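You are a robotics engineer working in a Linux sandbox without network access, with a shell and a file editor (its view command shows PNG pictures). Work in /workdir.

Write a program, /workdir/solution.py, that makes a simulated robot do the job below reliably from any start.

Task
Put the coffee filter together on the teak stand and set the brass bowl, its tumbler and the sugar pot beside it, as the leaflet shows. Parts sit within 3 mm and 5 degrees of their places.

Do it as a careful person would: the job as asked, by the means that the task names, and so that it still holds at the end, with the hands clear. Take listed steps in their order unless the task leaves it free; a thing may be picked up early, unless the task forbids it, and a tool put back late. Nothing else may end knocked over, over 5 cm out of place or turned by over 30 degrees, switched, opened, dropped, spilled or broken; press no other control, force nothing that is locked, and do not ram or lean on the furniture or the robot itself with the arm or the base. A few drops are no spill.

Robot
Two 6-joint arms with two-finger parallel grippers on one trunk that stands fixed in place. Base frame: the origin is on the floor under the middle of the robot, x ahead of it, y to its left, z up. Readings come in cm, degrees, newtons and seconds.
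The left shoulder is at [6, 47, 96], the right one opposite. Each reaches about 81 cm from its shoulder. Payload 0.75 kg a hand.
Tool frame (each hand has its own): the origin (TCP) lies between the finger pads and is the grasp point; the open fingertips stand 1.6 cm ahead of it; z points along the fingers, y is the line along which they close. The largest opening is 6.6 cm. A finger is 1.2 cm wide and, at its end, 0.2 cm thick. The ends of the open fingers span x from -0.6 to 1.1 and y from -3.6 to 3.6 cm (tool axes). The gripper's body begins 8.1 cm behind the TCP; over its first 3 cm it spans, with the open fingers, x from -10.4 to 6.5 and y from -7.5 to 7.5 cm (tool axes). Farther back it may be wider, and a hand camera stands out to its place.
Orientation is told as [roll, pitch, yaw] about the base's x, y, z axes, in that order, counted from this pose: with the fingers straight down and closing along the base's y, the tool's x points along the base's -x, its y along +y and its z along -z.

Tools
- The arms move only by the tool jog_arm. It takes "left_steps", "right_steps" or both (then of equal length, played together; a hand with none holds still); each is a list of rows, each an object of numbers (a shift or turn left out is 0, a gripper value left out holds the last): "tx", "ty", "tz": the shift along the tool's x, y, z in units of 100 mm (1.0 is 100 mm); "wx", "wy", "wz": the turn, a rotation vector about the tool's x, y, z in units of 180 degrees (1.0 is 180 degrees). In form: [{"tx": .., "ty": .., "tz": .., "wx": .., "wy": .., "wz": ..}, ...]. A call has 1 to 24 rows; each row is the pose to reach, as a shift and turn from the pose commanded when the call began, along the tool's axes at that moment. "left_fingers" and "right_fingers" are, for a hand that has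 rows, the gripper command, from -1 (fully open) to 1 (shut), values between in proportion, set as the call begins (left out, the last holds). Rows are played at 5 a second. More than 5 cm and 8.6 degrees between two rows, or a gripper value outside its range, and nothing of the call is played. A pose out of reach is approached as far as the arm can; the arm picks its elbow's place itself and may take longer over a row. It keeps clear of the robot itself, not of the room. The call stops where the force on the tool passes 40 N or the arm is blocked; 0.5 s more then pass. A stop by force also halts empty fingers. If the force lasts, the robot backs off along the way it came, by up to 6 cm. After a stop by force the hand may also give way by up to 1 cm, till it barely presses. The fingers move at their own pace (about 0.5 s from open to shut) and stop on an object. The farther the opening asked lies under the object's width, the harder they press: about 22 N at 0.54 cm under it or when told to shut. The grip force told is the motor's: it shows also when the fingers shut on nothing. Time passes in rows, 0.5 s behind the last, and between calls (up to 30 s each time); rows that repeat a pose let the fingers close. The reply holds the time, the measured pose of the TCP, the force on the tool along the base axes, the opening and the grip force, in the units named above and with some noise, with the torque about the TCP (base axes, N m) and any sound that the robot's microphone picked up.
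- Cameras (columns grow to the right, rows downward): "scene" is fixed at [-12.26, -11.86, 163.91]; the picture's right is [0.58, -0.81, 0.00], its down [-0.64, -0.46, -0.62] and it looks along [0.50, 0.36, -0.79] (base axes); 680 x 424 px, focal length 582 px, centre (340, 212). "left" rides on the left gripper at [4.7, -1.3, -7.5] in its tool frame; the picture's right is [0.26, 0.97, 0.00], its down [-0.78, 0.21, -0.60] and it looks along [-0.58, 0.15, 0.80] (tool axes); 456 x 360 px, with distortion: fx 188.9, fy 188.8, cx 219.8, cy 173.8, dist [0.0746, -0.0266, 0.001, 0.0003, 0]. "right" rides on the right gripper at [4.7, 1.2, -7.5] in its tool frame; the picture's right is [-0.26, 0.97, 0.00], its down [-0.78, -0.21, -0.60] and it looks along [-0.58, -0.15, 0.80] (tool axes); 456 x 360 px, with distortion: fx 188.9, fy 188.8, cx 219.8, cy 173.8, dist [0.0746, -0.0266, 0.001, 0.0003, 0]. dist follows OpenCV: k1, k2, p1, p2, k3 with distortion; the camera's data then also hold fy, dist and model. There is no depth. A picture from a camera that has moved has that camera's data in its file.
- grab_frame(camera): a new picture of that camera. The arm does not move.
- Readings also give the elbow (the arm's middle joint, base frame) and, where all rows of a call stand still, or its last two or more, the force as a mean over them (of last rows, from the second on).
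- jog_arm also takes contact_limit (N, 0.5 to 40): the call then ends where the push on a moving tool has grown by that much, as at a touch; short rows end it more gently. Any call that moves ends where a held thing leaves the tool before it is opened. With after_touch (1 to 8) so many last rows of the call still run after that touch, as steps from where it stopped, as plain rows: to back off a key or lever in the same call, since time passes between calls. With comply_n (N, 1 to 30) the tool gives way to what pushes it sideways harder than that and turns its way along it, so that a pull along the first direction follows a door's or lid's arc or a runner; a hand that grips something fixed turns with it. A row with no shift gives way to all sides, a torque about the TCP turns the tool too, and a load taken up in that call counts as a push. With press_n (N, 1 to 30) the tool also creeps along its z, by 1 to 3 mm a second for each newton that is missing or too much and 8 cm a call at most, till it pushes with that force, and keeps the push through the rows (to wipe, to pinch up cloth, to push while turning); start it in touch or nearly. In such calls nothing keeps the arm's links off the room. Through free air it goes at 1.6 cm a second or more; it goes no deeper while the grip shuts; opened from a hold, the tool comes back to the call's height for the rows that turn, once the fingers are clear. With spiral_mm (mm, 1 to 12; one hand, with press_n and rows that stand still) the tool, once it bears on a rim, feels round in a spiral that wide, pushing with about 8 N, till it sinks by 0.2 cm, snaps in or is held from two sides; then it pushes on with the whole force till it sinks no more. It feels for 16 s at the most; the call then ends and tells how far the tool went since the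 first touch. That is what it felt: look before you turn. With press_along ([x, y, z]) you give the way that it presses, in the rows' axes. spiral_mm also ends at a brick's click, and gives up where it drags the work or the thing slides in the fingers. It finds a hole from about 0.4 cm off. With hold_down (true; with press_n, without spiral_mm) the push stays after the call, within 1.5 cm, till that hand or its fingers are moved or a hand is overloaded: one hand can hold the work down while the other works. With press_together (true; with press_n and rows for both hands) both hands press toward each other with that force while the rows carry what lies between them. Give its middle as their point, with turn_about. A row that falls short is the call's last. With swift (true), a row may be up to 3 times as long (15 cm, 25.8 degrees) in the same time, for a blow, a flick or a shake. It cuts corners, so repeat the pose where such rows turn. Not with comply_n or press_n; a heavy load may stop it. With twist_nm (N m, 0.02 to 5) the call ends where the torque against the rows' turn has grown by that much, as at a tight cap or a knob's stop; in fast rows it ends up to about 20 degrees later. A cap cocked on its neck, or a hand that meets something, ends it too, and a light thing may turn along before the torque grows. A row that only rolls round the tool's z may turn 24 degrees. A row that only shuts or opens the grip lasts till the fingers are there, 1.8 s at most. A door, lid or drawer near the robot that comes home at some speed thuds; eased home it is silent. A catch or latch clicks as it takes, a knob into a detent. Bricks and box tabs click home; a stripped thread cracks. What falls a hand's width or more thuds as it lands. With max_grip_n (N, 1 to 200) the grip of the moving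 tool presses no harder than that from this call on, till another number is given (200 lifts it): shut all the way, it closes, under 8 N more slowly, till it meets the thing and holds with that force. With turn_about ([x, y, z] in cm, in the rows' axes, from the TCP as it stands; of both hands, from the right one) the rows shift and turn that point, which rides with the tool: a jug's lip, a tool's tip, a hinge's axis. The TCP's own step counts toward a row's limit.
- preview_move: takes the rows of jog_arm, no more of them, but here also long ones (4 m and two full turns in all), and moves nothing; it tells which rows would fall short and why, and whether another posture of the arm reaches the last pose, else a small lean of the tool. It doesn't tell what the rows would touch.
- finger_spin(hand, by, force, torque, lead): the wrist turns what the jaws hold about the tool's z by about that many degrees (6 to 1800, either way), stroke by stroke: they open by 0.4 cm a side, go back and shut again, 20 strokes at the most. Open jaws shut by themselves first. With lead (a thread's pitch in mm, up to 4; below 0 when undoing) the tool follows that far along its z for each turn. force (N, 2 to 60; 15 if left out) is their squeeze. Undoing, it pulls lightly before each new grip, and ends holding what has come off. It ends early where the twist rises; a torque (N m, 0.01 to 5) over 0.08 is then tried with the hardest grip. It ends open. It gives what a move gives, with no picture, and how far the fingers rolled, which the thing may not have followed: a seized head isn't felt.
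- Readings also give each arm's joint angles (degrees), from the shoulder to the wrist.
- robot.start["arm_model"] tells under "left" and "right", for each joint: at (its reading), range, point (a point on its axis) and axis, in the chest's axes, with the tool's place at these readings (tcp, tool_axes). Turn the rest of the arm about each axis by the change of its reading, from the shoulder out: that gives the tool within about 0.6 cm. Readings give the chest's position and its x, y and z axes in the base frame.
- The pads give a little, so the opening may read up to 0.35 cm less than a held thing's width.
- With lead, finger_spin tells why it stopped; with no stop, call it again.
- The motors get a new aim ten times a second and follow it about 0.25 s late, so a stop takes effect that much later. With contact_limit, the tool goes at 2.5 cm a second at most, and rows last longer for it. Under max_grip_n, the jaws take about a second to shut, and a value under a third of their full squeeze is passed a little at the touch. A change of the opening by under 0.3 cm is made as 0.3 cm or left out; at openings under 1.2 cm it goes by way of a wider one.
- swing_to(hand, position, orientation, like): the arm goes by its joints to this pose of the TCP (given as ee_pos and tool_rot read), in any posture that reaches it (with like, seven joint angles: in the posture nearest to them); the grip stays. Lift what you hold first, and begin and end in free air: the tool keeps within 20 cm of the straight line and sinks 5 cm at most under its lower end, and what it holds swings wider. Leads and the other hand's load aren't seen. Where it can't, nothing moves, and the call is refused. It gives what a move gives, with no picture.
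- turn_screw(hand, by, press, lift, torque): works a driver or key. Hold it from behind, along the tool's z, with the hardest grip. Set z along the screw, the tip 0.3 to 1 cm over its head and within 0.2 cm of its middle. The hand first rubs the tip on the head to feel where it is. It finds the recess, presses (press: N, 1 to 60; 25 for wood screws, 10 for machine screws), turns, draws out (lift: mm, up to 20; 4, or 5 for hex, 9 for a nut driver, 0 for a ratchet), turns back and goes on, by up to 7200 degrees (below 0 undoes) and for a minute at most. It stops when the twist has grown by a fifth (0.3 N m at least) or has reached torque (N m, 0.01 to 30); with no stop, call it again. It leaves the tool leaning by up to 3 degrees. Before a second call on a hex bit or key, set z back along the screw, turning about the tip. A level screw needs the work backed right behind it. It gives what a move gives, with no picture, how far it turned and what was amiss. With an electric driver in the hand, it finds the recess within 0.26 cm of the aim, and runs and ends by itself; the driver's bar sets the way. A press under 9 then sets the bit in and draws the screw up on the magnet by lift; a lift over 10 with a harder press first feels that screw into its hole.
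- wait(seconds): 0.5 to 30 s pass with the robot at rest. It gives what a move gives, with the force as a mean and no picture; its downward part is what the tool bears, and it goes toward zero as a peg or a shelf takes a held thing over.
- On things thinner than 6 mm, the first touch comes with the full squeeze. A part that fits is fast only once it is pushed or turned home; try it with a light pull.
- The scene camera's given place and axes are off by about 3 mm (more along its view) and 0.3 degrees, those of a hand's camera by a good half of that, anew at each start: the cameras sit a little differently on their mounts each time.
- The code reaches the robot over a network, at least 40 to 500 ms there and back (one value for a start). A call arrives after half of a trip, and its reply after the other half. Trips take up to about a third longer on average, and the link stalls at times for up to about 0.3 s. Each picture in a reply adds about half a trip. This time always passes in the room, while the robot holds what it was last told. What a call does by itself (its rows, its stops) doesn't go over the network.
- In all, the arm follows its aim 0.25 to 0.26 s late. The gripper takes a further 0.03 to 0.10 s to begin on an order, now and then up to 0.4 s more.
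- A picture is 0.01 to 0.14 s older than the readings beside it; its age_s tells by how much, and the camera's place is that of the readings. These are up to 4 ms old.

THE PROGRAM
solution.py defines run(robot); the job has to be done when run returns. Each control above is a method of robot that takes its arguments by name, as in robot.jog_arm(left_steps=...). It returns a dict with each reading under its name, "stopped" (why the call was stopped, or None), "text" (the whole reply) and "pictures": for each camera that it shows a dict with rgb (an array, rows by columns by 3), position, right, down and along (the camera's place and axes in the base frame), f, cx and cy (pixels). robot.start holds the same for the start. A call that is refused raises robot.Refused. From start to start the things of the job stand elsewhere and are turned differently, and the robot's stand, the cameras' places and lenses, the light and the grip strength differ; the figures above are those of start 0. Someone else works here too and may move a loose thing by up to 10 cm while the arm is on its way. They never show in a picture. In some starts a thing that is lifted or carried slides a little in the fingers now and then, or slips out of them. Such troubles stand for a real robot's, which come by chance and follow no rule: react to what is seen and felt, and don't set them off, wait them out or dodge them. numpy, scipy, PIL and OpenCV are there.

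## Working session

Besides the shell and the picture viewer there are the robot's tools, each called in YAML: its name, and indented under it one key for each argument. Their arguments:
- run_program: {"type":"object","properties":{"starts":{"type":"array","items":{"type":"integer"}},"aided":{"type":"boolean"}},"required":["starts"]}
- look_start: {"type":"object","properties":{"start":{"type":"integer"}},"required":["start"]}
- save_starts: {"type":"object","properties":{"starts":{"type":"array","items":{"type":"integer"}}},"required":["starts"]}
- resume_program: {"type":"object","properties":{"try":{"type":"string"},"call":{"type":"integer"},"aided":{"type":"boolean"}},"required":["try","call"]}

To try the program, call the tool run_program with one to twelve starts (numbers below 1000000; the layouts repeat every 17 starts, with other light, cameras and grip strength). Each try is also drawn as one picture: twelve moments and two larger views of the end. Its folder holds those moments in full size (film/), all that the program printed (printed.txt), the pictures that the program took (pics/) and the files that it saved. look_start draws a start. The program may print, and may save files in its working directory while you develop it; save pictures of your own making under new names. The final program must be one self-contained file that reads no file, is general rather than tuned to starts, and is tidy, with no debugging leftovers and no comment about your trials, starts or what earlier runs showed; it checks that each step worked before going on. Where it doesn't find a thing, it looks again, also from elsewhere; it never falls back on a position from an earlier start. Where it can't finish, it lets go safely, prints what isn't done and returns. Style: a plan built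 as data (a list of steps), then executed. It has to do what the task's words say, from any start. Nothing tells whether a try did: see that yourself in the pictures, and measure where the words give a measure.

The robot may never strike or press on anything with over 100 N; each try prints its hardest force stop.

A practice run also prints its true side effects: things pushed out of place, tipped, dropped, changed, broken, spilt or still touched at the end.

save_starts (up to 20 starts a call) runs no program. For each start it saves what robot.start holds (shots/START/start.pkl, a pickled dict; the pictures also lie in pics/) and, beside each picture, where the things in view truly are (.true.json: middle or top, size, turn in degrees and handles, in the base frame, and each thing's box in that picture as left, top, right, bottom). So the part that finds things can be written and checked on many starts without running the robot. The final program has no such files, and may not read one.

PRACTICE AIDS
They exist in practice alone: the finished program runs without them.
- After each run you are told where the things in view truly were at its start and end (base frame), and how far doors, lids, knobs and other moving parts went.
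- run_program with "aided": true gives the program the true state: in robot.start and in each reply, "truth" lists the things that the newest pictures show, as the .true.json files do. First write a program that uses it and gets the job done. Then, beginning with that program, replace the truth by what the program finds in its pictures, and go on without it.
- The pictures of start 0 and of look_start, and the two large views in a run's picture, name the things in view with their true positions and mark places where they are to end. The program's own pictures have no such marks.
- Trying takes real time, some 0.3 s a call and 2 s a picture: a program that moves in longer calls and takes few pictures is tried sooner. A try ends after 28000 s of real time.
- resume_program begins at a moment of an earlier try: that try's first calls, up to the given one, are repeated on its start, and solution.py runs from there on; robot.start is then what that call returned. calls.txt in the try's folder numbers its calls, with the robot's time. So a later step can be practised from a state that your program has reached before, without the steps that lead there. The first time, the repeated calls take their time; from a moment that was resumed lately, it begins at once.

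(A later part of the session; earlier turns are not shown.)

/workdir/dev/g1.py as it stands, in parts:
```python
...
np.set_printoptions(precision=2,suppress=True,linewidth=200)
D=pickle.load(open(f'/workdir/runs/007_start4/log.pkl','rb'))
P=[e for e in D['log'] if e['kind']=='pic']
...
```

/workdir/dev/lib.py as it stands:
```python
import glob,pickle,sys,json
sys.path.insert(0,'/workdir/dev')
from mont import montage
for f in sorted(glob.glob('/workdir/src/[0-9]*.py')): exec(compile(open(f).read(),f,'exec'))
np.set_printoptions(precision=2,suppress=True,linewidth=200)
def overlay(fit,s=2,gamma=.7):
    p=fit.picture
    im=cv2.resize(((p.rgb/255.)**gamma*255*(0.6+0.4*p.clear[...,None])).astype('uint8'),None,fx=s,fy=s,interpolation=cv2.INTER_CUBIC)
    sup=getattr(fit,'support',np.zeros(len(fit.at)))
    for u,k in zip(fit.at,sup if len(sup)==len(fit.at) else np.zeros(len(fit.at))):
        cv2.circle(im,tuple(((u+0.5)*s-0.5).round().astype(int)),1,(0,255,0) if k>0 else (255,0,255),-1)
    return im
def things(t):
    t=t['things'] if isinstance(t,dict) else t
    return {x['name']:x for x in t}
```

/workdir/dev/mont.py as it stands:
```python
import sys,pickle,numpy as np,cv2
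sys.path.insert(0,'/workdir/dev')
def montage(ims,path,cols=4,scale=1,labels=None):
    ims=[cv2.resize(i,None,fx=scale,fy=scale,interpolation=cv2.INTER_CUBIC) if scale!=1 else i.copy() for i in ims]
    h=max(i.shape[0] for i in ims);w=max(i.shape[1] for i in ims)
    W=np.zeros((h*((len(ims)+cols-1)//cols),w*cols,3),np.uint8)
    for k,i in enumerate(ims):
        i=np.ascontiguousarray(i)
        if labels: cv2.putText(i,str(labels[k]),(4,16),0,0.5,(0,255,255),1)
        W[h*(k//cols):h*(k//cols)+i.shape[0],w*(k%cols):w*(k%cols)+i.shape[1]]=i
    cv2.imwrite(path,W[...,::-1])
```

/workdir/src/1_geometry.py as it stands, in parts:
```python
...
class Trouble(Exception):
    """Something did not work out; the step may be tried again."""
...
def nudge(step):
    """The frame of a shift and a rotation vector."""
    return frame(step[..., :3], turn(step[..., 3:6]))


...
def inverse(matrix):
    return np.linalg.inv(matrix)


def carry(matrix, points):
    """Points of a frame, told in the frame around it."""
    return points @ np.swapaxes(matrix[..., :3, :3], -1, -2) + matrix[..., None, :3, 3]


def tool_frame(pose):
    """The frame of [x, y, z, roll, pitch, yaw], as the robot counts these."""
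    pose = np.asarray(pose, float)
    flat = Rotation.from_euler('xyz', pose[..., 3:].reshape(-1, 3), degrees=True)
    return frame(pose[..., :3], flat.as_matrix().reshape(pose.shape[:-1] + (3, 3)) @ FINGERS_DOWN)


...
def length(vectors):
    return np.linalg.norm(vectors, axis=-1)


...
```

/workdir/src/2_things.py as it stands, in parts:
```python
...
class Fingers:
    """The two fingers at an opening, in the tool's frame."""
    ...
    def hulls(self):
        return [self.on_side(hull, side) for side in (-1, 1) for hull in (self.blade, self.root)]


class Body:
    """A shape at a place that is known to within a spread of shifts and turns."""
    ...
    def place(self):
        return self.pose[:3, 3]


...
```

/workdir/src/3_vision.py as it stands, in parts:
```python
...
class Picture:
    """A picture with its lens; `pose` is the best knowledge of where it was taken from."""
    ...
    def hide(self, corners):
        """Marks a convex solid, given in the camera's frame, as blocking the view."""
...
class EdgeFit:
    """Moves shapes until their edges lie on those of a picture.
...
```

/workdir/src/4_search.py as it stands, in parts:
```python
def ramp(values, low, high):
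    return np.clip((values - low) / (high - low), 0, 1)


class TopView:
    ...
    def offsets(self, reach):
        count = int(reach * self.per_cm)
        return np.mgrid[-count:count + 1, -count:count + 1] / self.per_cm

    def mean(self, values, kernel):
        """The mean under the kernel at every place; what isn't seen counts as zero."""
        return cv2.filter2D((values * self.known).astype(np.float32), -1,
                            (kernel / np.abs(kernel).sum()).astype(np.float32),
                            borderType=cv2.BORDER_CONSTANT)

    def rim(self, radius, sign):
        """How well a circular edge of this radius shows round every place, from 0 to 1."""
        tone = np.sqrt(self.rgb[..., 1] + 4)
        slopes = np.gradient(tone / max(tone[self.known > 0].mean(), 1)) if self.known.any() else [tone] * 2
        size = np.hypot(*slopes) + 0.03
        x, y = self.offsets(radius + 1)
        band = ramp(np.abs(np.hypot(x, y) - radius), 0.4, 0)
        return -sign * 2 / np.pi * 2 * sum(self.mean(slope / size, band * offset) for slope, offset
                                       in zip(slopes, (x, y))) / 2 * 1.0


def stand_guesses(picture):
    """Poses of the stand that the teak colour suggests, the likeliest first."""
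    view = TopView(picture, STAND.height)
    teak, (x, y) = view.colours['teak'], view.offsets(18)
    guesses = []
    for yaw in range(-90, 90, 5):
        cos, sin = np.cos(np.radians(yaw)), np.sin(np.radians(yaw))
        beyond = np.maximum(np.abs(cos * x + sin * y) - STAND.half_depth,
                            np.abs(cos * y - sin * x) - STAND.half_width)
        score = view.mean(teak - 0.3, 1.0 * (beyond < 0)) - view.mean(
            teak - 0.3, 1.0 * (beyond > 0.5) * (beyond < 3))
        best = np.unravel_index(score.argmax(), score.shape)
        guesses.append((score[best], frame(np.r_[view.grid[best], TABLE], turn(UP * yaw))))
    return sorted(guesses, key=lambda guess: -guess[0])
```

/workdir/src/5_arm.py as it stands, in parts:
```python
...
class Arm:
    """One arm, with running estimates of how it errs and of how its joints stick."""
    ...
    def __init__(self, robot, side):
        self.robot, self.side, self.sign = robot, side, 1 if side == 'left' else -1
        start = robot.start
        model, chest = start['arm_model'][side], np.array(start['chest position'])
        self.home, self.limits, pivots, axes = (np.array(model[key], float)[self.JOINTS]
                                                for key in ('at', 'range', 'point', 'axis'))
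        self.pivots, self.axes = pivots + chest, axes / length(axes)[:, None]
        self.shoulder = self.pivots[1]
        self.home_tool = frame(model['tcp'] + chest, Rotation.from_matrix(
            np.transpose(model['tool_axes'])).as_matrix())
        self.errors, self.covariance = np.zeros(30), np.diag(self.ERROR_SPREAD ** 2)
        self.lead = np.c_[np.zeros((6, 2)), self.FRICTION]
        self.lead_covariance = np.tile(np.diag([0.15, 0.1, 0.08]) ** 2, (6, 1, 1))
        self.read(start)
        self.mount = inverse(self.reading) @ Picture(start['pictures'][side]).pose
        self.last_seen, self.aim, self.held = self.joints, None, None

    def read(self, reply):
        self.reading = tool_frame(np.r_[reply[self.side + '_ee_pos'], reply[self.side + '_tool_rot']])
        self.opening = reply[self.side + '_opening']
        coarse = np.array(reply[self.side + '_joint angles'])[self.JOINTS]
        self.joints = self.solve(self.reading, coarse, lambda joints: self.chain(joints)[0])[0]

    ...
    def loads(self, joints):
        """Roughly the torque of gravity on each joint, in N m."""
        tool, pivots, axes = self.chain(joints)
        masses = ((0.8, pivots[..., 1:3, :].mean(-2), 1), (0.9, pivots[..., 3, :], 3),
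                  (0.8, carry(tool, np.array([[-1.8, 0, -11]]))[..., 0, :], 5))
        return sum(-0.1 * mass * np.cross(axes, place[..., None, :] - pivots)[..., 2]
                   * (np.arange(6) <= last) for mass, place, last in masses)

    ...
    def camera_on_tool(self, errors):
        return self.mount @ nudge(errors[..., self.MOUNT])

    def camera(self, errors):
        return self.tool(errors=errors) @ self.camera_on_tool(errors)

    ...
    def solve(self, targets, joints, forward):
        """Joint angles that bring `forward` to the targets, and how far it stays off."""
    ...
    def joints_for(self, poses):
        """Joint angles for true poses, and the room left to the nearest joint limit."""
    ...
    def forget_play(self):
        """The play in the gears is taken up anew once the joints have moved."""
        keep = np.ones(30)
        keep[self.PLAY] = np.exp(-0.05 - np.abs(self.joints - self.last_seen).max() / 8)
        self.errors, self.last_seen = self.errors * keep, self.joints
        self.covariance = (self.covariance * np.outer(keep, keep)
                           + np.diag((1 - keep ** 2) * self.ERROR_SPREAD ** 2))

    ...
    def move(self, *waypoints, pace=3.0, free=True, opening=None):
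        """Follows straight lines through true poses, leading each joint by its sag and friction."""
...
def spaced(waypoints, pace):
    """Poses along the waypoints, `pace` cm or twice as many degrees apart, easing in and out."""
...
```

View /workdir/pics/t1.png

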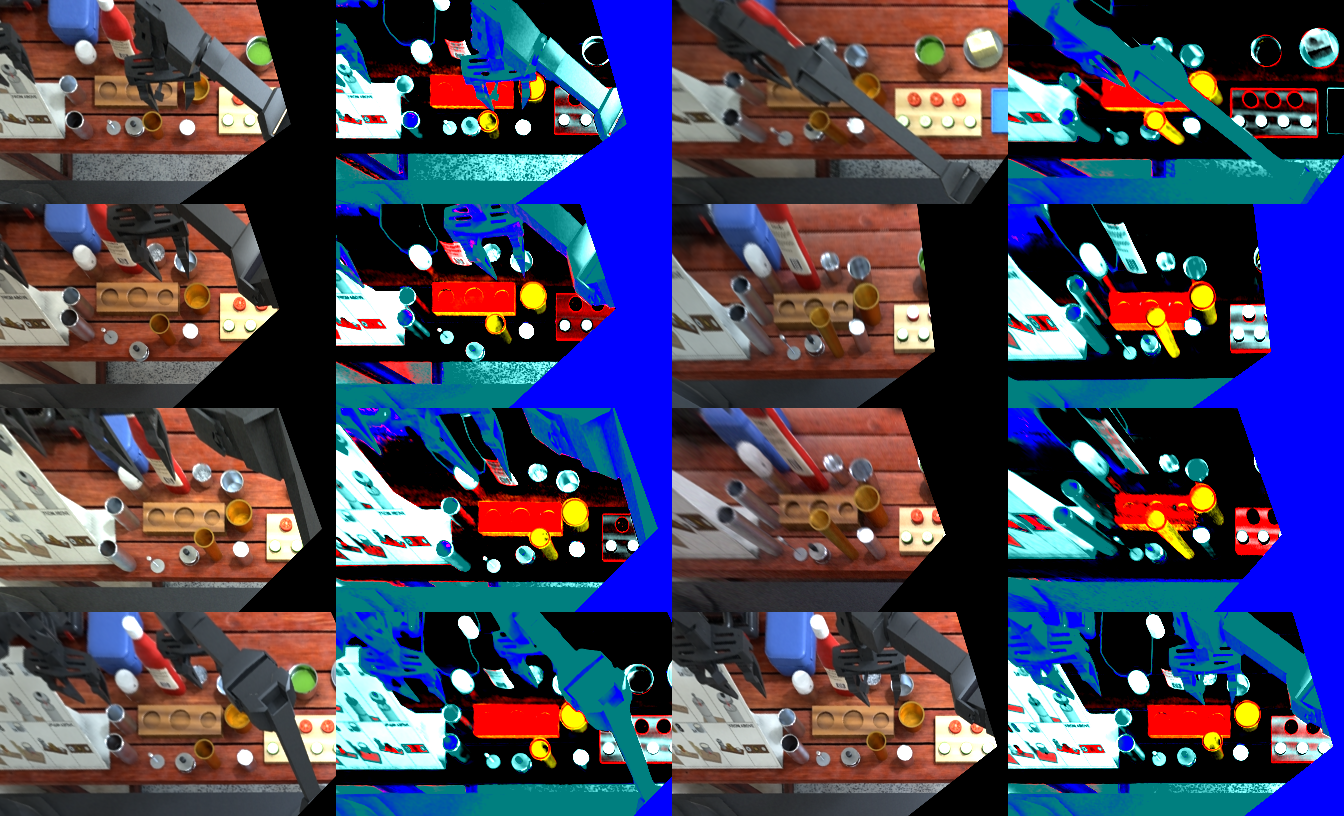

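```bash
cd /workdir; df -h . | tail -1; python - <<'EOF'
import pickle,numpy as np,cv2
D=pickle.load(open('runs/007_start4/log.pkl','rb')); P=[e for e in D['log'] if e['kind']=='pic']
print(np.abs(cv2.imread('runs/007_start4/pics/009_left.png')[...,::-1].astype(int)-P[1]['pic']['rgb']).max())
s=open('src/4_search.py').read()
a=s.index("    def rim(self"); b=s.index("def stand_guesses")
s=s[:a]+'''    def rim(self, radius):
        """How well a disc of this radius stands out brightly round every place, from -1 to 1."""
        slopes = np.gradient(np.log(self.rgb[..., 1] + 10))
        size = np.hypot(*slopes) + 0.06
        x, y = self.offsets(radius + 1)
        band = ramp(np.abs(np.hypot(x, y) - radius), 0.45, 0.1)
        return -2 / np.pi * sum(self.mean(slope / size, band * offset)
                                for slope, offset in zip(slopes, (x, y)))


'''+s[b:]
open('src/4_search.py','w').write(s)
EOF
head -12 runs/007_start4/calls.txt | cut -c1-200
cat > src/7_workplace.py <<'EOF'
# --------------------------------------------------------------------------------- workplace

class Workplace:
    """What is known of the table, and the ways of looking that keep it up to date."""

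    def __init__(self, robot):
        self.robot = robot
        self.arms = [Arm(robot, 'left'), Arm(robot, 'right')]
        self.stand, self.bodies = None, {}

    def grab(self, camera):
        return Picture(self.robot.grab_frame(camera=camera)['pictures'][camera])

    def snap(self, arm):
        """A picture from the hand, placed by the arm's estimate and with the fingers masked."""
        picture, fingers = self.grab(arm.side), Fingers(arm.opening)
        arm.forget_play()
        if arm.opening > 6.4 and not arm.mount_known:
            fit = EdgeFit(picture, [fingers], lambda errors: [inverse(arm.camera_on_tool(errors))])
            result = fit.solve(arm.errors, arm.covariance)
            if fit.match[0] > 0.45:
                (arm.errors, arm.covariance), arm.mount_known = result, True
        for hull in fingers.hulls():
            picture.hide(carry(inverse(arm.camera_on_tool(arm.errors)), hull))
        picture.pose = arm.camera(arm.errors)
        return picture

    def measure(self, arm, picture, bodies=()):
        """Fits the stand and the bodies, which corrects the arm too; tells how well each fits."""
        bodies = [self.stand, *bodies]

        def views(values):
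            errors = values[:, :30]
            from_room, from_tool = inverse(arm.camera(errors)), inverse(arm.camera_on_tool(errors))
            return [(from_tool if body is arm.held else from_room) @ body.pose @ nudge(step)
                    for body, step in zip(bodies, np.split(values[:, 30:], len(bodies), 1))]

        shapes = [body.shape for body in bodies]
        blockers = [(part, inverse(picture.pose) @ body.pose)
                    for part, body in self.bodies.items() if part not in shapes]
        between = [arm.held.shape] if arm.held and arm.held.shape.hold == 'outside' else []
        fit = EdgeFit(picture, shapes, views, blockers, between)
        spreads = np.concatenate([body.spread for body in bodies])
        values, covariance = fit.solve(np.r_[arm.errors, np.zeros(len(spreads))],
                                       block_diag(arm.covariance, np.diag(spreads ** 2)))
        if fit.match[0] > 0.35 or fit.count[0] < 30:
            arm.errors, arm.covariance = values[:30], covariance[:30, :30]
            picture.pose = arm.camera(arm.errors)
        for body, step in zip(bodies, values[30:].reshape(-1, 6)):
            body.pose = body.pose @ nudge(step)
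        return fit

    def parking(self, arm):
        return np.r_[arm.shoulder + [19, -5 * arm.sign, 14], 0, 0, 0]

    def draw_back(self, arm):
        """Brings the hand from wherever it starts to its parking place, keeping it high."""
        pose = arm.pose()
        outward = pose[:2] - arm.shoulder[:2]
        near = self.parking(arm)
        near[:2] = arm.shoulder[:2] + 22 * outward / length(outward)
        near[5] = np.degrees(np.arctan2(outward[1], outward[0])) / 2
        arm.move(near, self.parking(arm), opening=6.6)

    def viewpoint(self, arm, place, height, yaw=0):
        """A reachable pose, as steep as can be, that shows the place clear of the fingers."""
        poses = np.array([[0, 0, TABLE + height, 0, pitch, yaw] for pitch in range(10, -50, -10)], float)
        tools = tool_frame(poses)
        eyes, sights = (tools @ arm.mount)[:, :3, 3], tools[:, :3, :3] @ [-0.21, 0, 1]
        poses[:, :2] = place[:2] - (eyes + sights * (TABLE + 3 - eyes[:, 2:]) / sights[:, 2:])[:, :2]
        reachable = arm.joints_for(poses)[1] > 8
        if not reachable.any():
            raise Trouble('no view of the place is within reach')
        return poses[reachable.argmax()]

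    def find_stand(self, picture, spread):
        """The stand's pose as a picture shows it, or None."""
        best = (0.5, None)
        for _, guess in stand_guesses(picture)[:3]:
            fit = EdgeFit(picture, [STAND], lambda steps: [inverse(picture.pose) @ guess @ nudge(steps)])
            step, _ = fit.solve(np.zeros(6), np.diag(spread) ** 2)
            if fit.count[0] > 120 and fit.match[0] > best[0]:
                best = (fit.match[0], guess @ nudge(step))
        return best[1]


EOF
sed -i 's/self.last_seen, self.aim, self.held = self.joints, None, None/self.last_seen, self.aim, self.held, self.mount_known = self.joints, None, None, False/' src/5_arm.py
cat > dev/logger.py <<'EOF'

import pickle as _pk, traceback as _tb
class _Log:
    def __init__(s, robot):
        s._r=robot; s.start=robot.start; s.Refused=robot.Refused; s.calls=[]
    def __getattr__(s, name):
        def call(**kw):
            try: r=getattr(s._r,name)(**kw)
            except s.Refused as e:
                s.calls.append((name,kw,{'refused':str(e)})); raise
            k=dict(r); k['pictures']={c:{a:b for a,b in p.items() if a!='rgb'} for c,p in r.get('pictures',{}).items()}
            s.calls.append((name,kw,k)); return r
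        return call
_run=run
def run(robot):
    log=_Log(robot)
    try: _run(log)
    except Exception: print(_tb.format_exc())
    finally: _pk.dump(dict(start=robot.start,calls=log.calls),open('log.pkl','wb'))
EOF
cat > dev/e5.py <<'EOF'
def run(robot):
    w=Workplace(robot)
    for arm in w.arms[::-1]: w.draw_back(arm)
    pose=w.find_stand(w.grab('scene'),[1,1,0,0,0,3])
    if pose is None: print('no stand'); return
    w.stand=Body(STAND,pose); S=pose[:3,3]
    for arm in w.arms:
        via=w.parking(arm); via[1]=arm.sign*27
        first=True
        for dy,yaw,h in ((12,0,30),(-4,-20,27)) if arm.sign>0 else ((-14,0,30),(0,20,27)):
            v=w.viewpoint(arm,S+[-7,dy,0],h,yaw)
            arm.move(*([via] if first else []),v); first=False
            p=w.snap(arm); f=w.measure(arm,p); print(v.round(),f.match.round(2),f.count)
        arm.move(via,w.parking(arm))
EOF
cat > dev/build.sh <<'EOF'
#!/bin/bash
cd /workdir; cat src/[0-9]*.py "$@" > solution.py; python -c "import ast;ast.parse(open('solution.py').read())"
EOF
chmod +x dev/build.sh; dev/build.sh dev/e5.py dev/logger.py
python - <<'EOF'
import sys; sys.path.insert(0,'/workdir/dev')
from lib import *
for n in (0,.3,1,1.4,1.6,2.5,5): print(spaced([np.zeros(6),[n,0,0,0,0,0]],1)[:,0])
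st=pickle.load(open('/workdir/shots/0/start.pkl','rb'))
class R: start=st
w=Workplace(R)
for a in w.arms:
    print(a.pose(),a.joints,w.parking(a),a.joints_for(w.parking(a)),a.loads(a.joints))
    for S in ([50.5,17.3,76],[55.5,2.3,76]): print(w.viewpoint(a,np.array(S)+[-7,0,0],27,-20*a.sign))
EOF
```

```text
/dev/vda        252G  1.6G   80G   2% /
0
1 2.2 s jog_arm
2 4.3 s jog_arm
3 6.5 s jog_arm
4 8.4 s jog_arm
5 8.6 s grab_frame
6 10.5 s jog_arm
7 12.6 s jog_arm
8 12.8 s grab_frame
9 14.7 s jog_arm
10 14.9 s grab_frame
11 16.8 s jog_arm
12 17.0 s grab_frame
[0.]
[0.3]
[1.]
[0.7 1.4]
[0.2 0.7 0.9 1.4 1.6]
[0.2  0.7  1.25 1.8  2.3  2.5 ]
[0.2 0.7 1.6 2.5 3.4 4.3 4.8 5. ]
[ 36.01  38.55 102.04   0.2    1.1    0.  ] [ 15.67  -7.61 106.31   0.12  82.45  15.6 ] [ 24.99  42.01 110.02   0.     0.     0.  ] (array([ 14.73, -30.15, 110.48,   0.01,  99.71,  14.69]), array(26.29)) [ 0.    4.68  4.28  0.04  0.12 -0.  ]
[ 46.06  17.62 103.     0.    10.   -20.  ]
[ 42.97   5.56 103.     0.   -10.   -20.  ]
[ 28.76   0.77 103.64  -0.9    0.4    0.4 ] [ 64.52  43.35  27.46   0.   110.2   64.07] [ 24.99 -41.99 110.02   0.     0.     0.  ] (array([ 14.75, -30.15, 110.47,   0.01,  99.73,  14.7 ]), array(26.27)) [ 0.    9.25  4.02  0.12  0.05 -0.  ]
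[ 27.64  10.23 103.     0.   -30.    20.  ]
[ 38.35  -2.69 103.     0.   -20.    20.  ]
```

run_program:
  starts: [1,3,5,8,9,11,16,23]
  aided: true

```text
start 1: the program ran to its end; ended at 37 s after 16 calls; force stops 0; side effects: none; picture: runs/008_start1/film.png
truly, at the start (base frame, cm): empty lower pot middle [50.0, 36.9, 79.0], turned -80.0 degrees; upper coffee pot middle [37.0, 36.0, 79.6], turned 112.0 degrees; coffee plunger middle [36.0, 27.0, 78.0], turned -99.0 degrees; filter lid middle [38.1, 16.8, 77.3], turned -103.0 degrees; brass bowl middle [50.3, -4.1, 78.0], turned 93.0 degrees; brass tumbler middle [35.9, 7.8, 79.7], turned -91.0 degrees; sugar pot middle [37.2, -0.6, 78.1], turned 15.0 degrees; cucumber round middle [40.8, -14.3, 77.5], turned 52.0 degrees; tomato round middle [48.2, -18.0, 77.6], turned 134.0 degrees; cucumber round middle [40.8, -21.8, 77.5], turned 115.0 degrees; tomato ketchup bottle flip lid middle [62.5, 20.0, 96.0], turned to -0.0 degrees (shut 0.0, open 150.0); teak coffee stand middle [50.5, 17.3, 76.9], turned -90.0 degrees; small steel dip bowl middle [61.2, 0.0, 77.8], turned 90.0 degrees; pale wooden board middle [44.5, -25.5, 76.6], turned -90.0 degrees; tomato round middle [48.2, -25.5, 77.6], turned 6.0 degrees; cucumber round middle [40.8, -29.2, 77.5], turned -11.0 degrees
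truly, at the end (base frame, cm): empty lower pot middle [50.0, 36.9, 79.0], turned -80.0 degrees; upper coffee pot middle [37.0, 36.0, 79.6], turned 112.0 degrees; coffee plunger middle [36.0, 27.0, 78.0], turned -99.0 degrees; filter lid middle [38.1, 16.8, 77.3], turned -103.0 degrees; brass bowl middle [50.3, -4.1, 78.0], turned 93.0 degrees; brass tumbler middle [35.9, 7.8, 79.7], turned -91.0 degrees; sugar pot middle [37.2, -0.6, 78.1], turned 15.0 degrees; cucumber round middle [40.8, -36.8, 77.5], turned 139.0 degrees; cucumber round middle [40.8, -29.2, 77.5], turned -11.0 degrees; leaflet middle [44.4, 63.5, 89.3], turned -90.0 degrees; tomato round middle [48.2, -33.0, 77.6], turned -83.0 degrees; cucumber round middle [40.8, -21.8, 77.5], turned 115.0 degrees; pale wooden board middle [44.5, -25.5, 76.6], turned -90.0 degrees; tomato round middle [48.2, -25.5, 77.6], turned 6.0 degrees
truly, parts that move: tomato ketchup bottle flip lid turns from 0 (shut) to 150 (open) degrees: -0 at the start, -0 to -0 on the way, -0 at the end; dial turns from 0 (shut) to 355 (open) degrees: 0 at the start, 0 to 0 on the way, 0 at the end; lunch box lid turns from 0 (shut) to 105 (open) degrees: -0 at the start, -0 to -0 on the way, -0 at the end
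[ 46.  32. 106.   0.  10.   0.] [0.83] [275]
[ 43.  16. 103.   0.   0. -20.] [0.81] [262]
[ 24.   3. 106.   0. -30.   0.] [0.77] [342]
[ 28.  11. 103.   0. -30.  20.] [0.78] [335]

start 3: the program ran to its end; ended at 39 s after 16 calls; force stops 0; side effects: none; picture: runs/008_start3/film.png
truly, at the start (base frame, cm): empty lower pot middle [50.2, 36.7, 79.0], turned -81.0 degrees; upper coffee pot middle [39.0, 35.8, 79.6], turned -90.0 degrees; coffee plunger middle [36.8, 25.9, 78.0], turned -170.0 degrees; filter lid middle [39.0, 18.1, 77.3], turned -90.0 degrees; brass bowl middle [50.0, -2.7, 78.0], turned -90.0 degrees; brass tumbler middle [37.0, 9.7, 79.7], turned -80.0 degrees; sugar pot middle [39.4, 0.4, 78.1], turned 96.0 degrees; cucumber round middle [40.8, -14.3, 77.5], turned 52.0 degrees; cucumber round middle [40.8, -21.8, 77.5], turned 115.0 degrees; tomato round middle [48.2, -18.0, 77.6], turned 134.0 degrees; pale wooden board middle [44.5, -25.5, 76.6], turned -90.0 degrees; tomato round middle [48.2, -25.5, 77.6], turned 6.0 degrees; cucumber round middle [40.8, -29.2, 77.5], turned -11.0 degrees; tomato ketchup bottle flip lid middle [62.5, 20.0, 96.0], turned to -0.0 degrees (shut 0.0, open 150.0); small steel dip bowl middle [61.2, 0.0, 77.8], turned 90.0 degrees; teak coffee stand middle [50.5, 17.3, 76.9], turned -90.0 degrees
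truly, at the end (base frame, cm): empty lower pot middle [50.2, 36.7, 79.0], turned -81.0 degrees; upper coffee pot middle [39.0, 35.8, 79.6], turned -90.0 degrees; coffee plunger middle [36.8, 25.9, 78.0], turned -170.0 degrees; filter lid middle [39.0, 18.1, 77.3], turned -90.0 degrees; brass bowl middle [50.0, -2.7, 78.0], turned -90.0 degrees; brass tumbler middle [37.0, 9.7, 79.7], turned -80.0 degrees; sugar pot middle [39.4, 0.4, 78.1], turned 96.0 degrees; cucumber round middle [40.8, -36.8, 77.5], turned 139.0 degrees; leaflet middle [44.4, 63.5, 89.3], turned -90.0 degrees; tomato round middle [48.2, -33.0, 77.6], turned -83.0 degrees; cucumber round middle [40.8, -21.8, 77.5], turned 115.0 degrees; pale wooden board middle [44.5, -25.5, 76.6], turned -90.0 degrees; tomato round middle [48.2, -25.5, 77.6], turned 6.0 degrees
truly, parts that move: tomato ketchup bottle flip lid turns from 0 (shut) to 150 (open) degrees: -0 at the start, -0 to -0 on the way, -0 at the end; dial turns from 0 (shut) to 355 (open) degrees: 0 at the start, 0 to 0 on the way, 0 at the end
[ 44.  30. 106.   0.  10.   0.] [0.77] [171]
[ 41.  15. 103.   0.   0. -20.] [0.78] [269]
[ 29.   2. 106.   0. -20.   0.] [0.74] [310]
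[ 26.  10. 103.   0. -30.  20.] [0.75] [334]

start 5: the program ran to its end; ended at 40 s after 16 calls; force stops 0; side effects: none; picture: runs/008_start5/film.png
truly, at the start (base frame, cm): empty lower pot middle [48.9, 36.2, 79.0], turned -89.0 degrees; upper coffee pot middle [38.3, 35.9, 79.6], turned 3.0 degrees; coffee plunger middle [36.5, 26.5, 78.0], turned 169.0 degrees; filter lid middle [36.4, 18.7, 77.3], turned -93.0 degrees; brass bowl middle [50.0, -2.7, 78.0], turned -90.0 degrees; brass tumbler middle [36.7, 7.1, 79.7], turned -77.0 degrees; sugar pot middle [37.4, -2.6, 78.1], turned -17.0 degrees; cucumber round middle [40.8, -14.3, 77.5], turned 52.0 degrees; tomato round middle [48.2, -18.0, 77.6], turned 134.0 degrees; cucumber round middle [40.8, -21.8, 77.5], turned 115.0 degrees; tomato ketchup bottle flip lid middle [62.5, 20.0, 96.0], turned to -0.0 degrees (shut 0.0, open 150.0); teak coffee stand middle [50.5, 17.3, 76.9], turned -90.0 degrees; dial middle [61.0, 33.0, 80.8], turned to 0.0 degrees (shut 0.0, open 355.0); small steel dip bowl middle [61.2, 0.0, 77.8], turned 90.0 degrees; pale wooden board middle [44.5, -25.5, 76.6], turned -90.0 degrees; tomato ketchup bottle middle [62.5, 20.0, 85.8], turned 82.0 degrees
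truly, at the end (base frame, cm): empty lower pot middle [48.9, 36.2, 79.0], turned -89.0 degrees; upper coffee pot middle [38.3, 35.9, 79.6], turned 3.0 degrees; coffee plunger middle [36.5, 26.5, 78.0], turned 169.0 degrees; filter lid middle [36.4, 18.7, 77.3], turned -93.0 degrees; brass bowl middle [50.0, -2.7, 78.0], turned -90.0 degrees; brass tumbler middle [36.7, 7.1, 79.7], turned -77.0 degrees; sugar pot middle [37.4, -2.6, 78.1], turned -17.0 degrees; cucumber round middle [40.8, -36.8, 77.5], turned 139.0 degrees; leaflet middle [44.4, 63.5, 89.3], turned -90.0 degrees; cucumber round middle [40.8, -29.2, 77.5], turned -11.0 degrees; tomato round middle [48.2, -33.0, 77.6], turned -83.0 degrees; cucumber round middle [40.8, -21.8, 77.5], turned 115.0 degrees; pale wooden board middle [44.5, -25.5, 76.6], turned -90.0 degrees; tomato round middle [48.2, -25.5, 77.6], turned 6.0 degrees
truly, parts that move: tomato ketchup bottle flip lid turns from 0 (shut) to 150 (open) degrees: -0 at the start, -0 to -0 on the way, -0 at the end; dial turns from 0 (shut) to 355 (open) degrees: 0 at the start, 0 to 0 on the way, 0 at the end; lunch box lid turns from 0 (shut) to 105 (open) degrees: -0 at the start, -0 to -0 on the way, -0 at the end
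[ 45.  30. 106.   0.  10.   0.] [0.78] [206]
[ 42.  14. 103.   0.   0. -20.] [0.79] [266]
[ 30.   1. 106.   0. -20.   0.] [0.77] [329]
[ 27.   9. 103.   0. -30.  20.] [0.76] [334]

start 8: the program ran to its end; ended at 12 s after 5 calls; force stops 0; side effects: none; picture: runs/008_start8/film.png
truly, at the start (base frame, cm): empty lower pot middle [47.1, 31.8, 79.0], turned -94.0 degrees; upper coffee pot middle [34.0, 30.8, 79.6], turned -90.0 degrees; coffee plunger middle [30.5, 22.8, 78.0], turned -33.0 degrees; filter lid middle [33.4, 11.4, 77.3], turned -71.0 degrees; brass bowl middle [45.0, -7.7, 78.0], turned -90.0 degrees; brass tumbler middle [33.8, 0.8, 79.7], turned -84.0 degrees; sugar pot middle [34.7, -7.8, 78.1], turned -156.0 degrees; cucumber round middle [35.8, -19.3, 77.5], turned 52.0 degrees; tomato ketchup bottle flip lid middle [57.5, 15.0, 96.0], turned to -0.0 degrees (shut 0.0, open 150.0); tomato round middle [43.2, -23.0, 77.6], turned 134.0 degrees; cucumber round middle [35.8, -26.8, 77.5], turned 115.0 degrees; small steel dip bowl middle [56.2, -5.0, 77.8], turned 90.0 degrees; teak coffee stand middle [45.5, 12.3, 76.9], turned -90.0 degrees; pale wooden board middle [39.5, -30.5, 76.6], turned -90.0 degrees; tomato round middle [43.2, -30.5, 77.6], turned 6.0 degrees; tomato ketchup bottle middle [57.5, 15.0, 85.8], turned 82.0 degrees
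truly, at the end (base frame, cm): empty lower pot middle [47.1, 31.8, 79.0], turned -94.0 degrees; upper coffee pot middle [34.0, 30.8, 79.6], turned -90.0 degrees; coffee plunger middle [30.5, 22.8, 78.0], turned -33.0 degrees; filter lid middle [33.4, 11.4, 77.3], turned -71.0 degrees; brass bowl middle [45.0, -7.7, 78.0], turned -90.0 degrees; brass tumbler middle [33.8, 0.8, 79.7], turned -84.0 degrees; sugar pot middle [34.7, -7.8, 78.1], turned -156.0 degrees; leaflet middle [39.4, 58.5, 89.3], turned -90.0 degrees; cucumber round middle [35.8, -41.8, 77.5], turned 139.0 degrees; cucumber round middle [35.8, -34.2, 77.5], turned -11.0 degrees; cucumber round middle [35.8, -26.8, 77.5], turned 115.0 degrees; tomato round middle [43.2, -38.0, 77.6], turned -83.0 degrees; pale wooden board middle [39.5, -30.5, 76.6], turned -90.0 degrees; tomato round middle [43.2, -30.5, 77.6], turned 6.0 degrees; cucumber round middle [35.8, -19.3, 77.5], turned 52.0 degrees; tomato round middle [43.2, -23.0, 77.6], turned 134.0 degrees
truly, parts that move: tomato ketchup bottle flip lid turns from 0 (shut) to 150 (open) degrees: -0 at the start, -0 to -0 on the way, -0 at the end; dial turns from 0 (shut) to 355 (open) degrees: 0 at the start, 0 to 0 on the way, 0 at the end
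no stand

start 9: the program ran to its end; ended at 11 s after 5 calls; force stops 0; side effects: none; picture: runs/008_start9/film.png
truly, at the start (base frame, cm): empty lower pot middle [44.5, 30.8, 79.0], turned -90.0 degrees; upper coffee pot middle [30.5, 31.7, 79.6], turned 30.0 degrees; coffee plunger middle [33.1, 21.7, 78.0], turned -99.0 degrees; filter lid middle [31.9, 11.7, 77.3], turned -95.0 degrees; brass bowl middle [45.4, -9.3, 78.0], turned 90.0 degrees; brass tumbler middle [32.6, 1.3, 79.7], turned -83.0 degrees; sugar pot middle [32.2, -11.5, 78.1], turned -175.0 degrees; cucumber round middle [35.8, -19.3, 77.5], turned 52.0 degrees; tomato round middle [43.2, -23.0, 77.6], turned 134.0 degrees; cucumber round middle [35.8, -26.8, 77.5], turned 115.0 degrees; tomato ketchup bottle flip lid middle [57.5, 15.0, 96.0], turned to -0.0 degrees (shut 0.0, open 150.0); small steel dip bowl middle [56.2, -5.0, 77.8], turned 90.0 degrees; teak coffee stand middle [45.5, 12.3, 76.9], turned -90.0 degrees; pale wooden board middle [39.5, -30.5, 76.6], turned -90.0 degrees; tomato round middle [43.2, -30.5, 77.6], turned 6.0 degrees; cucumber round middle [35.8, -34.2, 77.5], turned -11.0 degrees
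truly, at the end (base frame, cm): empty lower pot middle [44.5, 30.8, 79.0], turned -90.0 degrees; upper coffee pot middle [30.5, 31.7, 79.6], turned 30.0 degrees; coffee plunger middle [33.1, 21.7, 78.0], turned -99.0 degrees; filter lid middle [31.9, 11.7, 77.3], turned -95.0 degrees; brass bowl middle [45.4, -9.3, 78.0], turned 90.0 degrees; brass tumbler middle [32.6, 1.3, 79.7], turned -83.0 degrees; sugar pot middle [32.2, -11.5, 78.1], turned -175.0 degrees; leaflet middle [39.4, 58.5, 89.3], turned -90.0 degrees; cucumber round middle [35.8, -41.8, 77.5], turned 139.0 degrees; cucumber round middle [35.8, -34.2, 77.5], turned -11.0 degrees; tomato round middle [43.2, -38.0, 77.6], turned -83.0 degrees; cucumber round middle [35.8, -26.8, 77.5], turned 115.0 degrees; pale wooden board middle [39.5, -30.5, 76.6], turned -90.0 degrees; tomato round middle [43.2, -30.5, 77.6], turned 6.0 degrees; cucumber round middle [35.8, -19.3, 77.5], turned 52.0 degrees; tomato round middle [43.2, -23.0, 77.6], turned 134.0 degrees
truly, parts that move: tomato ketchup bottle flip lid turns from 0 (shut) to 150 (open) degrees: -0 at the start, -0 to -0 on the way, -0 at the end; dial turns from 0 (shut) to 355 (open) degrees: 0 at the start, 0 to 0 on the way, 0 at the end
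no stand

start 11: the program ran to its end; ended at 39 s after 15 calls; force stops 0; side effects: none; picture: runs/008_start11/film.png
truly, at the start (base frame, cm): empty lower pot middle [54.1, 21.4, 79.0], turned -89.0 degrees; upper coffee pot middle [44.0, 20.8, 79.6], turned -90.0 degrees; coffee plunger middle [42.0, 10.6, 78.0], turned -98.0 degrees; filter lid middle [44.2, 2.6, 77.3], turned -94.0 degrees; brass bowl middle [55.0, -17.7, 78.0], turned -90.0 degrees; brass tumbler middle [44.3, -5.9, 79.7], turned -84.0 degrees; sugar pot middle [45.0, -16.3, 78.1], turned -171.0 degrees; cucumber round middle [45.8, -29.2, 77.5], turned 52.0 degrees; cucumber round middle [45.8, -36.7, 77.5], turned 115.0 degrees; tomato round middle [53.2, -33.0, 77.6], turned 134.0 degrees; teak coffee stand middle [55.5, 2.3, 76.9], turned -90.0 degrees; small steel dip bowl middle [66.2, -15.0, 77.8], turned 90.0 degrees; pale wooden board middle [49.5, -40.5, 76.6], turned -90.0 degrees; tomato round middle [53.2, -40.5, 77.6], turned 6.0 degrees; cucumber round middle [45.8, -44.2, 77.5], turned -11.0 degrees; tomato ketchup bottle flip lid middle [67.5, 5.0, 96.0], turned to -0.0 degrees (shut 0.0, open 150.0)
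truly, at the end (base frame, cm): empty lower pot middle [54.1, 21.4, 79.0], turned -89.0 degrees; upper coffee pot middle [44.0, 20.8, 79.6], turned -90.0 degrees; coffee plunger middle [42.0, 10.6, 78.0], turned -98.0 degrees; filter lid middle [44.2, 2.6, 77.3], turned -94.0 degrees; brass bowl middle [55.0, -17.7, 78.0], turned -90.0 degrees; brass tumbler middle [44.3, -5.9, 79.7], turned -84.0 degrees; sugar pot middle [45.0, -16.3, 78.1], turned -171.0 degrees; leaflet middle [49.4, 48.5, 89.3], turned -90.0 degrees; cucumber round middle [45.8, -44.2, 77.5], turned -11.0 degrees; cucumber round middle [45.8, -36.7, 77.5], turned 115.0 degrees; cucumber round middle [45.8, -51.7, 77.5], turned 139.0 degrees; cucumber round middle [45.8, -29.2, 77.5], turned 52.0 degrees; pale wooden board middle [49.5, -40.5, 76.6], turned -90.0 degrees; tomato round middle [53.2, -40.5, 77.6], turned 6.0 degrees; tomato round middle [53.2, -47.9, 77.6], turned -83.0 degrees; tomato round middle [53.2, -33.0, 77.6], turned 134.0 degrees
truly, parts that move: tomato ketchup bottle flip lid turns from 0 (shut) to 150 (open) degrees: -0 at the start, -0 to -0 on the way, -0 at the end; dial turns from 0 (shut) to 355 (open) degrees: 0 at the start, 0 to 0 on the way, 0 at the end
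[ 47.  15. 106.   0.   0.   0.] [0.76] [240]
[ 40.   3. 103.   0. -20. -20.] [0.77] [338]
[ 42. -13. 106.   0. -10.   0.] [0.81] [235]
[ 40.  -3. 103.   0. -20.  20.] [0.8] [312]

start 16: the program ran to its end; ended at 42 s after 15 calls; force stops 0; side effects: none; picture: runs/008_start16/film.png
truly, at the start (base frame, cm): empty lower pot middle [53.7, 22.5, 79.0], turned -85.0 degrees; upper coffee pot middle [44.0, 20.8, 79.6], turned -90.0 degrees; coffee plunger middle [45.4, 12.7, 78.0], turned -86.0 degrees; filter lid middle [40.2, 3.2, 77.3], turned -172.0 degrees; brass bowl middle [55.9, -17.8, 78.0], turned -89.0 degrees; brass tumbler middle [42.1, -10.1, 79.7], turned -103.0 degrees; sugar pot middle [42.2, -18.9, 78.1], turned 73.0 degrees; cucumber round middle [45.8, -29.3, 77.5], turned 52.0 degrees; teak coffee stand middle [55.5, 2.3, 76.9], turned -90.0 degrees; tomato ketchup bottle flip lid middle [67.5, 5.0, 96.0], turned to -0.0 degrees (shut 0.0, open 150.0); cucumber round middle [45.8, -36.8, 77.5], turned 115.0 degrees; dial middle [66.0, 18.0, 80.8], turned to 0.0 degrees (shut 0.0, open 355.0); tomato round middle [53.2, -33.0, 77.6], turned 134.0 degrees; tomato ketchup bottle middle [67.5, 5.0, 85.8], turned 82.0 degrees; leaflet middle [49.4, 48.5, 89.3], turned -90.0 degrees; kitchen timer middle [66.0, 18.0, 77.7], turned 90.0 degrees
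truly, at the end (base frame, cm): empty lower pot middle [53.7, 22.5, 79.0], turned -85.0 degrees; upper coffee pot middle [44.0, 20.8, 79.6], turned -90.0 degrees; coffee plunger middle [45.4, 12.7, 78.0], turned -86.0 degrees; filter lid middle [40.2, 3.2, 77.3], turned -172.0 degrees; brass bowl middle [55.9, -17.8, 78.0], turned -89.0 degrees; brass tumbler middle [42.1, -10.1, 79.7], turned -103.0 degrees; sugar pot middle [42.2, -18.9, 78.1], turned 73.0 degrees; leaflet middle [49.4, 48.5, 89.3], turned -90.0 degrees; cucumber round middle [45.8, -44.2, 77.5], turned -11.0 degrees; cucumber round middle [45.8, -36.8, 77.5], turned 115.0 degrees; cucumber round middle [45.8, -51.8, 77.5], turned 139.0 degrees; cucumber round middle [45.8, -29.3, 77.5], turned 52.0 degrees; pale wooden board middle [49.5, -40.5, 76.6], turned -90.0 degrees; tomato round middle [53.2, -40.5, 77.6], turned 6.0 degrees; tomato round middle [53.2, -48.0, 77.6], turned -83.0 degrees; tomato round middle [53.2, -33.0, 77.6], turned 134.0 degrees
truly, parts that move: tomato ketchup bottle flip lid turns from 0 (shut) to 150 (open) degrees: -0 at the start, -0 to -0 on the way, -0 at the end; dial turns from 0 (shut) to 355 (open) degrees: 0 at the start, 0 to 0 on the way, 0 at the end
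[ 46.  16. 106.   0.   0.   0.] [0.79] [214]
[ 43.   2. 103.   0. -10. -20.] [0.82] [333]
[ 46. -13. 106.   0.   0.   0.] [0.24] [237]
[ 38.  -3. 103.   0. -20.  20.] [0.79] [307]

start 23: the program ran to its end; ended at 37 s after 15 calls; force stops 0; side effects: none; picture: runs/008_start23/film.png
truly, at the start (base frame, cm): empty lower pot middle [44.5, 20.8, 79.0], turned -90.0 degrees; upper coffee pot middle [34.1, 20.3, 79.6], turned -86.0 degrees; coffee plunger middle [32.4, 11.0, 78.0], turned -99.0 degrees; filter lid middle [31.8, 1.2, 77.3], turned -98.0 degrees; brass bowl middle [45.2, -18.3, 78.0], turned -90.0 degrees; brass tumbler middle [31.7, -8.8, 79.7], turned -87.0 degrees; sugar pot middle [31.2, -20.6, 78.1], turned -76.0 degrees; cucumber round middle [35.8, -29.3, 77.5], turned 52.0 degrees; tomato ketchup bottle flip lid middle [57.5, 5.0, 96.0], turned to -0.0 degrees (shut 0.0, open 150.0); teak coffee stand middle [45.5, 2.3, 76.9], turned -90.0 degrees; tomato round middle [43.2, -33.0, 77.6], turned 134.0 degrees; cucumber round middle [35.8, -36.8, 77.5], turned 115.0 degrees; small steel dip bowl middle [56.2, -15.0, 77.8], turned 90.0 degrees; tomato ketchup bottle middle [57.5, 5.0, 85.8], turned 82.0 degrees; pale wooden board middle [39.5, -40.5, 76.6], turned -90.0 degrees; tomato round middle [43.2, -40.5, 77.6], turned 6.0 degrees
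truly, at the end (base frame, cm): empty lower pot middle [44.5, 20.8, 79.0], turned -90.0 degrees; upper coffee pot middle [34.1, 20.3, 79.6], turned -86.0 degrees; coffee plunger middle [32.4, 11.0, 78.0], turned -99.0 degrees; filter lid middle [31.8, 1.2, 77.3], turned -98.0 degrees; brass bowl middle [45.2, -18.3, 78.0], turned -90.0 degrees; brass tumbler middle [31.7, -8.8, 79.7], turned -87.0 degrees; sugar pot middle [31.2, -20.6, 78.1], turned -76.0 degrees; leaflet middle [39.4, 48.5, 89.3], turned -90.0 degrees; cucumber round middle [35.8, -44.2, 77.5], turned -11.0 degrees; cucumber round middle [35.8, -36.8, 77.5], turned 115.0 degrees; cucumber round middle [35.8, -51.8, 77.5], turned 139.0 degrees; pale wooden board middle [39.5, -40.5, 76.6], turned -90.0 degrees; cucumber round middle [35.8, -29.3, 77.5], turned 52.0 degrees; tomato round middle [43.2, -40.5, 77.6], turned 6.0 degrees; tomato round middle [43.2, -48.0, 77.6], turned -83.0 degrees; tomato round middle [43.2, -33.0, 77.6], turned 134.0 degrees
truly, parts that move: tomato ketchup bottle flip lid turns from 0 (shut) to 150 (open) degrees: -0 at the start, -0 to -0 on the way, -0 at the end; dial turns from 0 (shut) to 355 (open) degrees: 0 at the start, 0 to 0 on the way, 0 at the end
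[ 40.  16. 106.   0.  10.   0.] [0.78] [209]
[ 33.   2. 103.   0. -10. -20.] [0.82] [337]
[ 40. -13. 106.   0.  10.   0.] [0.81] [194]
[ 33.  -1. 103.   0. -10.  20.] [0.82] [289]
```

```bash
cd /workdir; cat >> dev/lib.py <<'EOF'
def load(run):
    d=run if run.startswith('/') else glob.glob(f'/workdir/runs/{run}')[0]
    D=pickle.load(open(d+'/log.pkl','rb')); D['dir']=d
    return D
def pic_data(D,i):
    name,kw,r=D['calls'][i]; c=kw['camera']; p=dict(r['pictures'][c]); p['rgb']=cv2.imread(f"{D['dir']}/pics/{i+1:03d}_{c}.png")[...,::-1].copy(); return p
class End(BaseException): pass
class Replay:
    class Refused(Exception): pass
    def __init__(s,run): s.D=load(run); s.start=s.D['start']; s.i=0
    def __getattr__(s,name):
        def call(**kw):
            if s.i>=len(s.D['calls']): raise End('log ends')
            n,k,r=s.D['calls'][s.i]
            if n!=name: raise End(f'diverged at {s.i}: {n} vs {name}')
            r=dict(r)
            if n=='grab_frame': r['pictures']={k['camera']:pic_data(s.D,s.i)}
            s.i+=1
            if 'refused' in r: raise s.Refused(r['refused'])
            return r
        return call
EOF
ls runs/008_start16/pics | tr '\n' ' '; cat runs/008_start16/calls.txt | tr '\n' ';'
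cat > dev/t2.py <<'EOF'
from lib import *
ims=[]
for s in (8,9):
    D=load(f'008_start{s}'); i=[k for k,c in enumerate(D['calls']) if c[0]=='grab_frame'][0]; ims.append(pic_data(D,i)['rgb'])
D=load('008_start16'); i=[k for k,c in enumerate(D['calls']) if c[0]=='grab_frame'][3]; ims.append(pic_data(D,i)['rgb'])
montage(ims,'/workdir/pics/t2.png',cols=3)
EOF
cd dev; python t2.py
```

```text
000_left.json 000_left.png 000_right.json 000_right.png 000_scene.json 000_scene.png 007_scene.json 007_scene.png 010_left.json 010_left.png 012_left.json 012_left.png 017_right.json 017_right.png 019_right.json 019_right.png 1 1.0 s swing_to;2 5.9 s jog_arm;3 7.0 s swing_to;4 11.5 s jog_arm;5 11.9 s grab_frame;6 17.5 s jog_arm;7 17.9 s grab_frame;8 20.9 s jog_arm;9 21.3 s grab_frame;10 26.9 s jog_arm;11 32.0 s jog_arm;12 32.4 s grab_frame;13 35.4 s jog_arm;14 35.8 s grab_frame;15 41.4 s jog_arm;[ WARN:0@0.279] global loadsave.cpp:275 findDecoder imread_('/workdir/runs/008_start8/pics/005_scene.png'): can't open/read file: check file path/integrity
Traceback (most recent call last):
  File "/workdir/dev/t2.py", line 4, in <module>
    D=load(f'008_start{s}'); i=[k for k,c in enumerate(D['calls']) if c[0]=='grab_frame'][0]; ims.append(pic_data(D,i)['rgb'])
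                                                                                                         ~~~~~~~~^^^^^
  File "/workdir/dev/lib.py", line 21, in pic_data
    name,kw,r=D['calls'][i]; c=kw['camera']; p=dict(r['pictures'][c]); p['rgb']=cv2.imread(f"{D['dir']}/pics/{i+1:03d}_{c}.png")[...,::-1].copy(); return p
                                                                                ~~~~~~~~~~~~~~~~~~~~~~~~~~~~~~~~~~~~~~~~~~~~~~~~^^^^^^^^^^
TypeError: 'NoneType' object is not subscriptable
```

View /workdir/pics/t2.png

```text
The path /workdir/pics/t2.png does not exist. Please provide a valid path.
```

```bash
cd /workdir/dev; python - <<'EOF'
s=open('lib.py').read()
s=s.replace("""p['rgb']=cv2.imread(f"{D['dir']}/pics/{i+1:03d}_{c}.png")""","""k=sum(x[0]=='grab_frame' for x in D['calls'][:i]); p['rgb']=cv2.imread(sorted(glob.glob(D['dir']+'/pics/*.png'),key=lambda f:int(f.split('/')[-1].split('_')[0]))[3+k])""")
open('lib.py','w').write(s)
EOF
python t2.py
```

```text
(no output)
```

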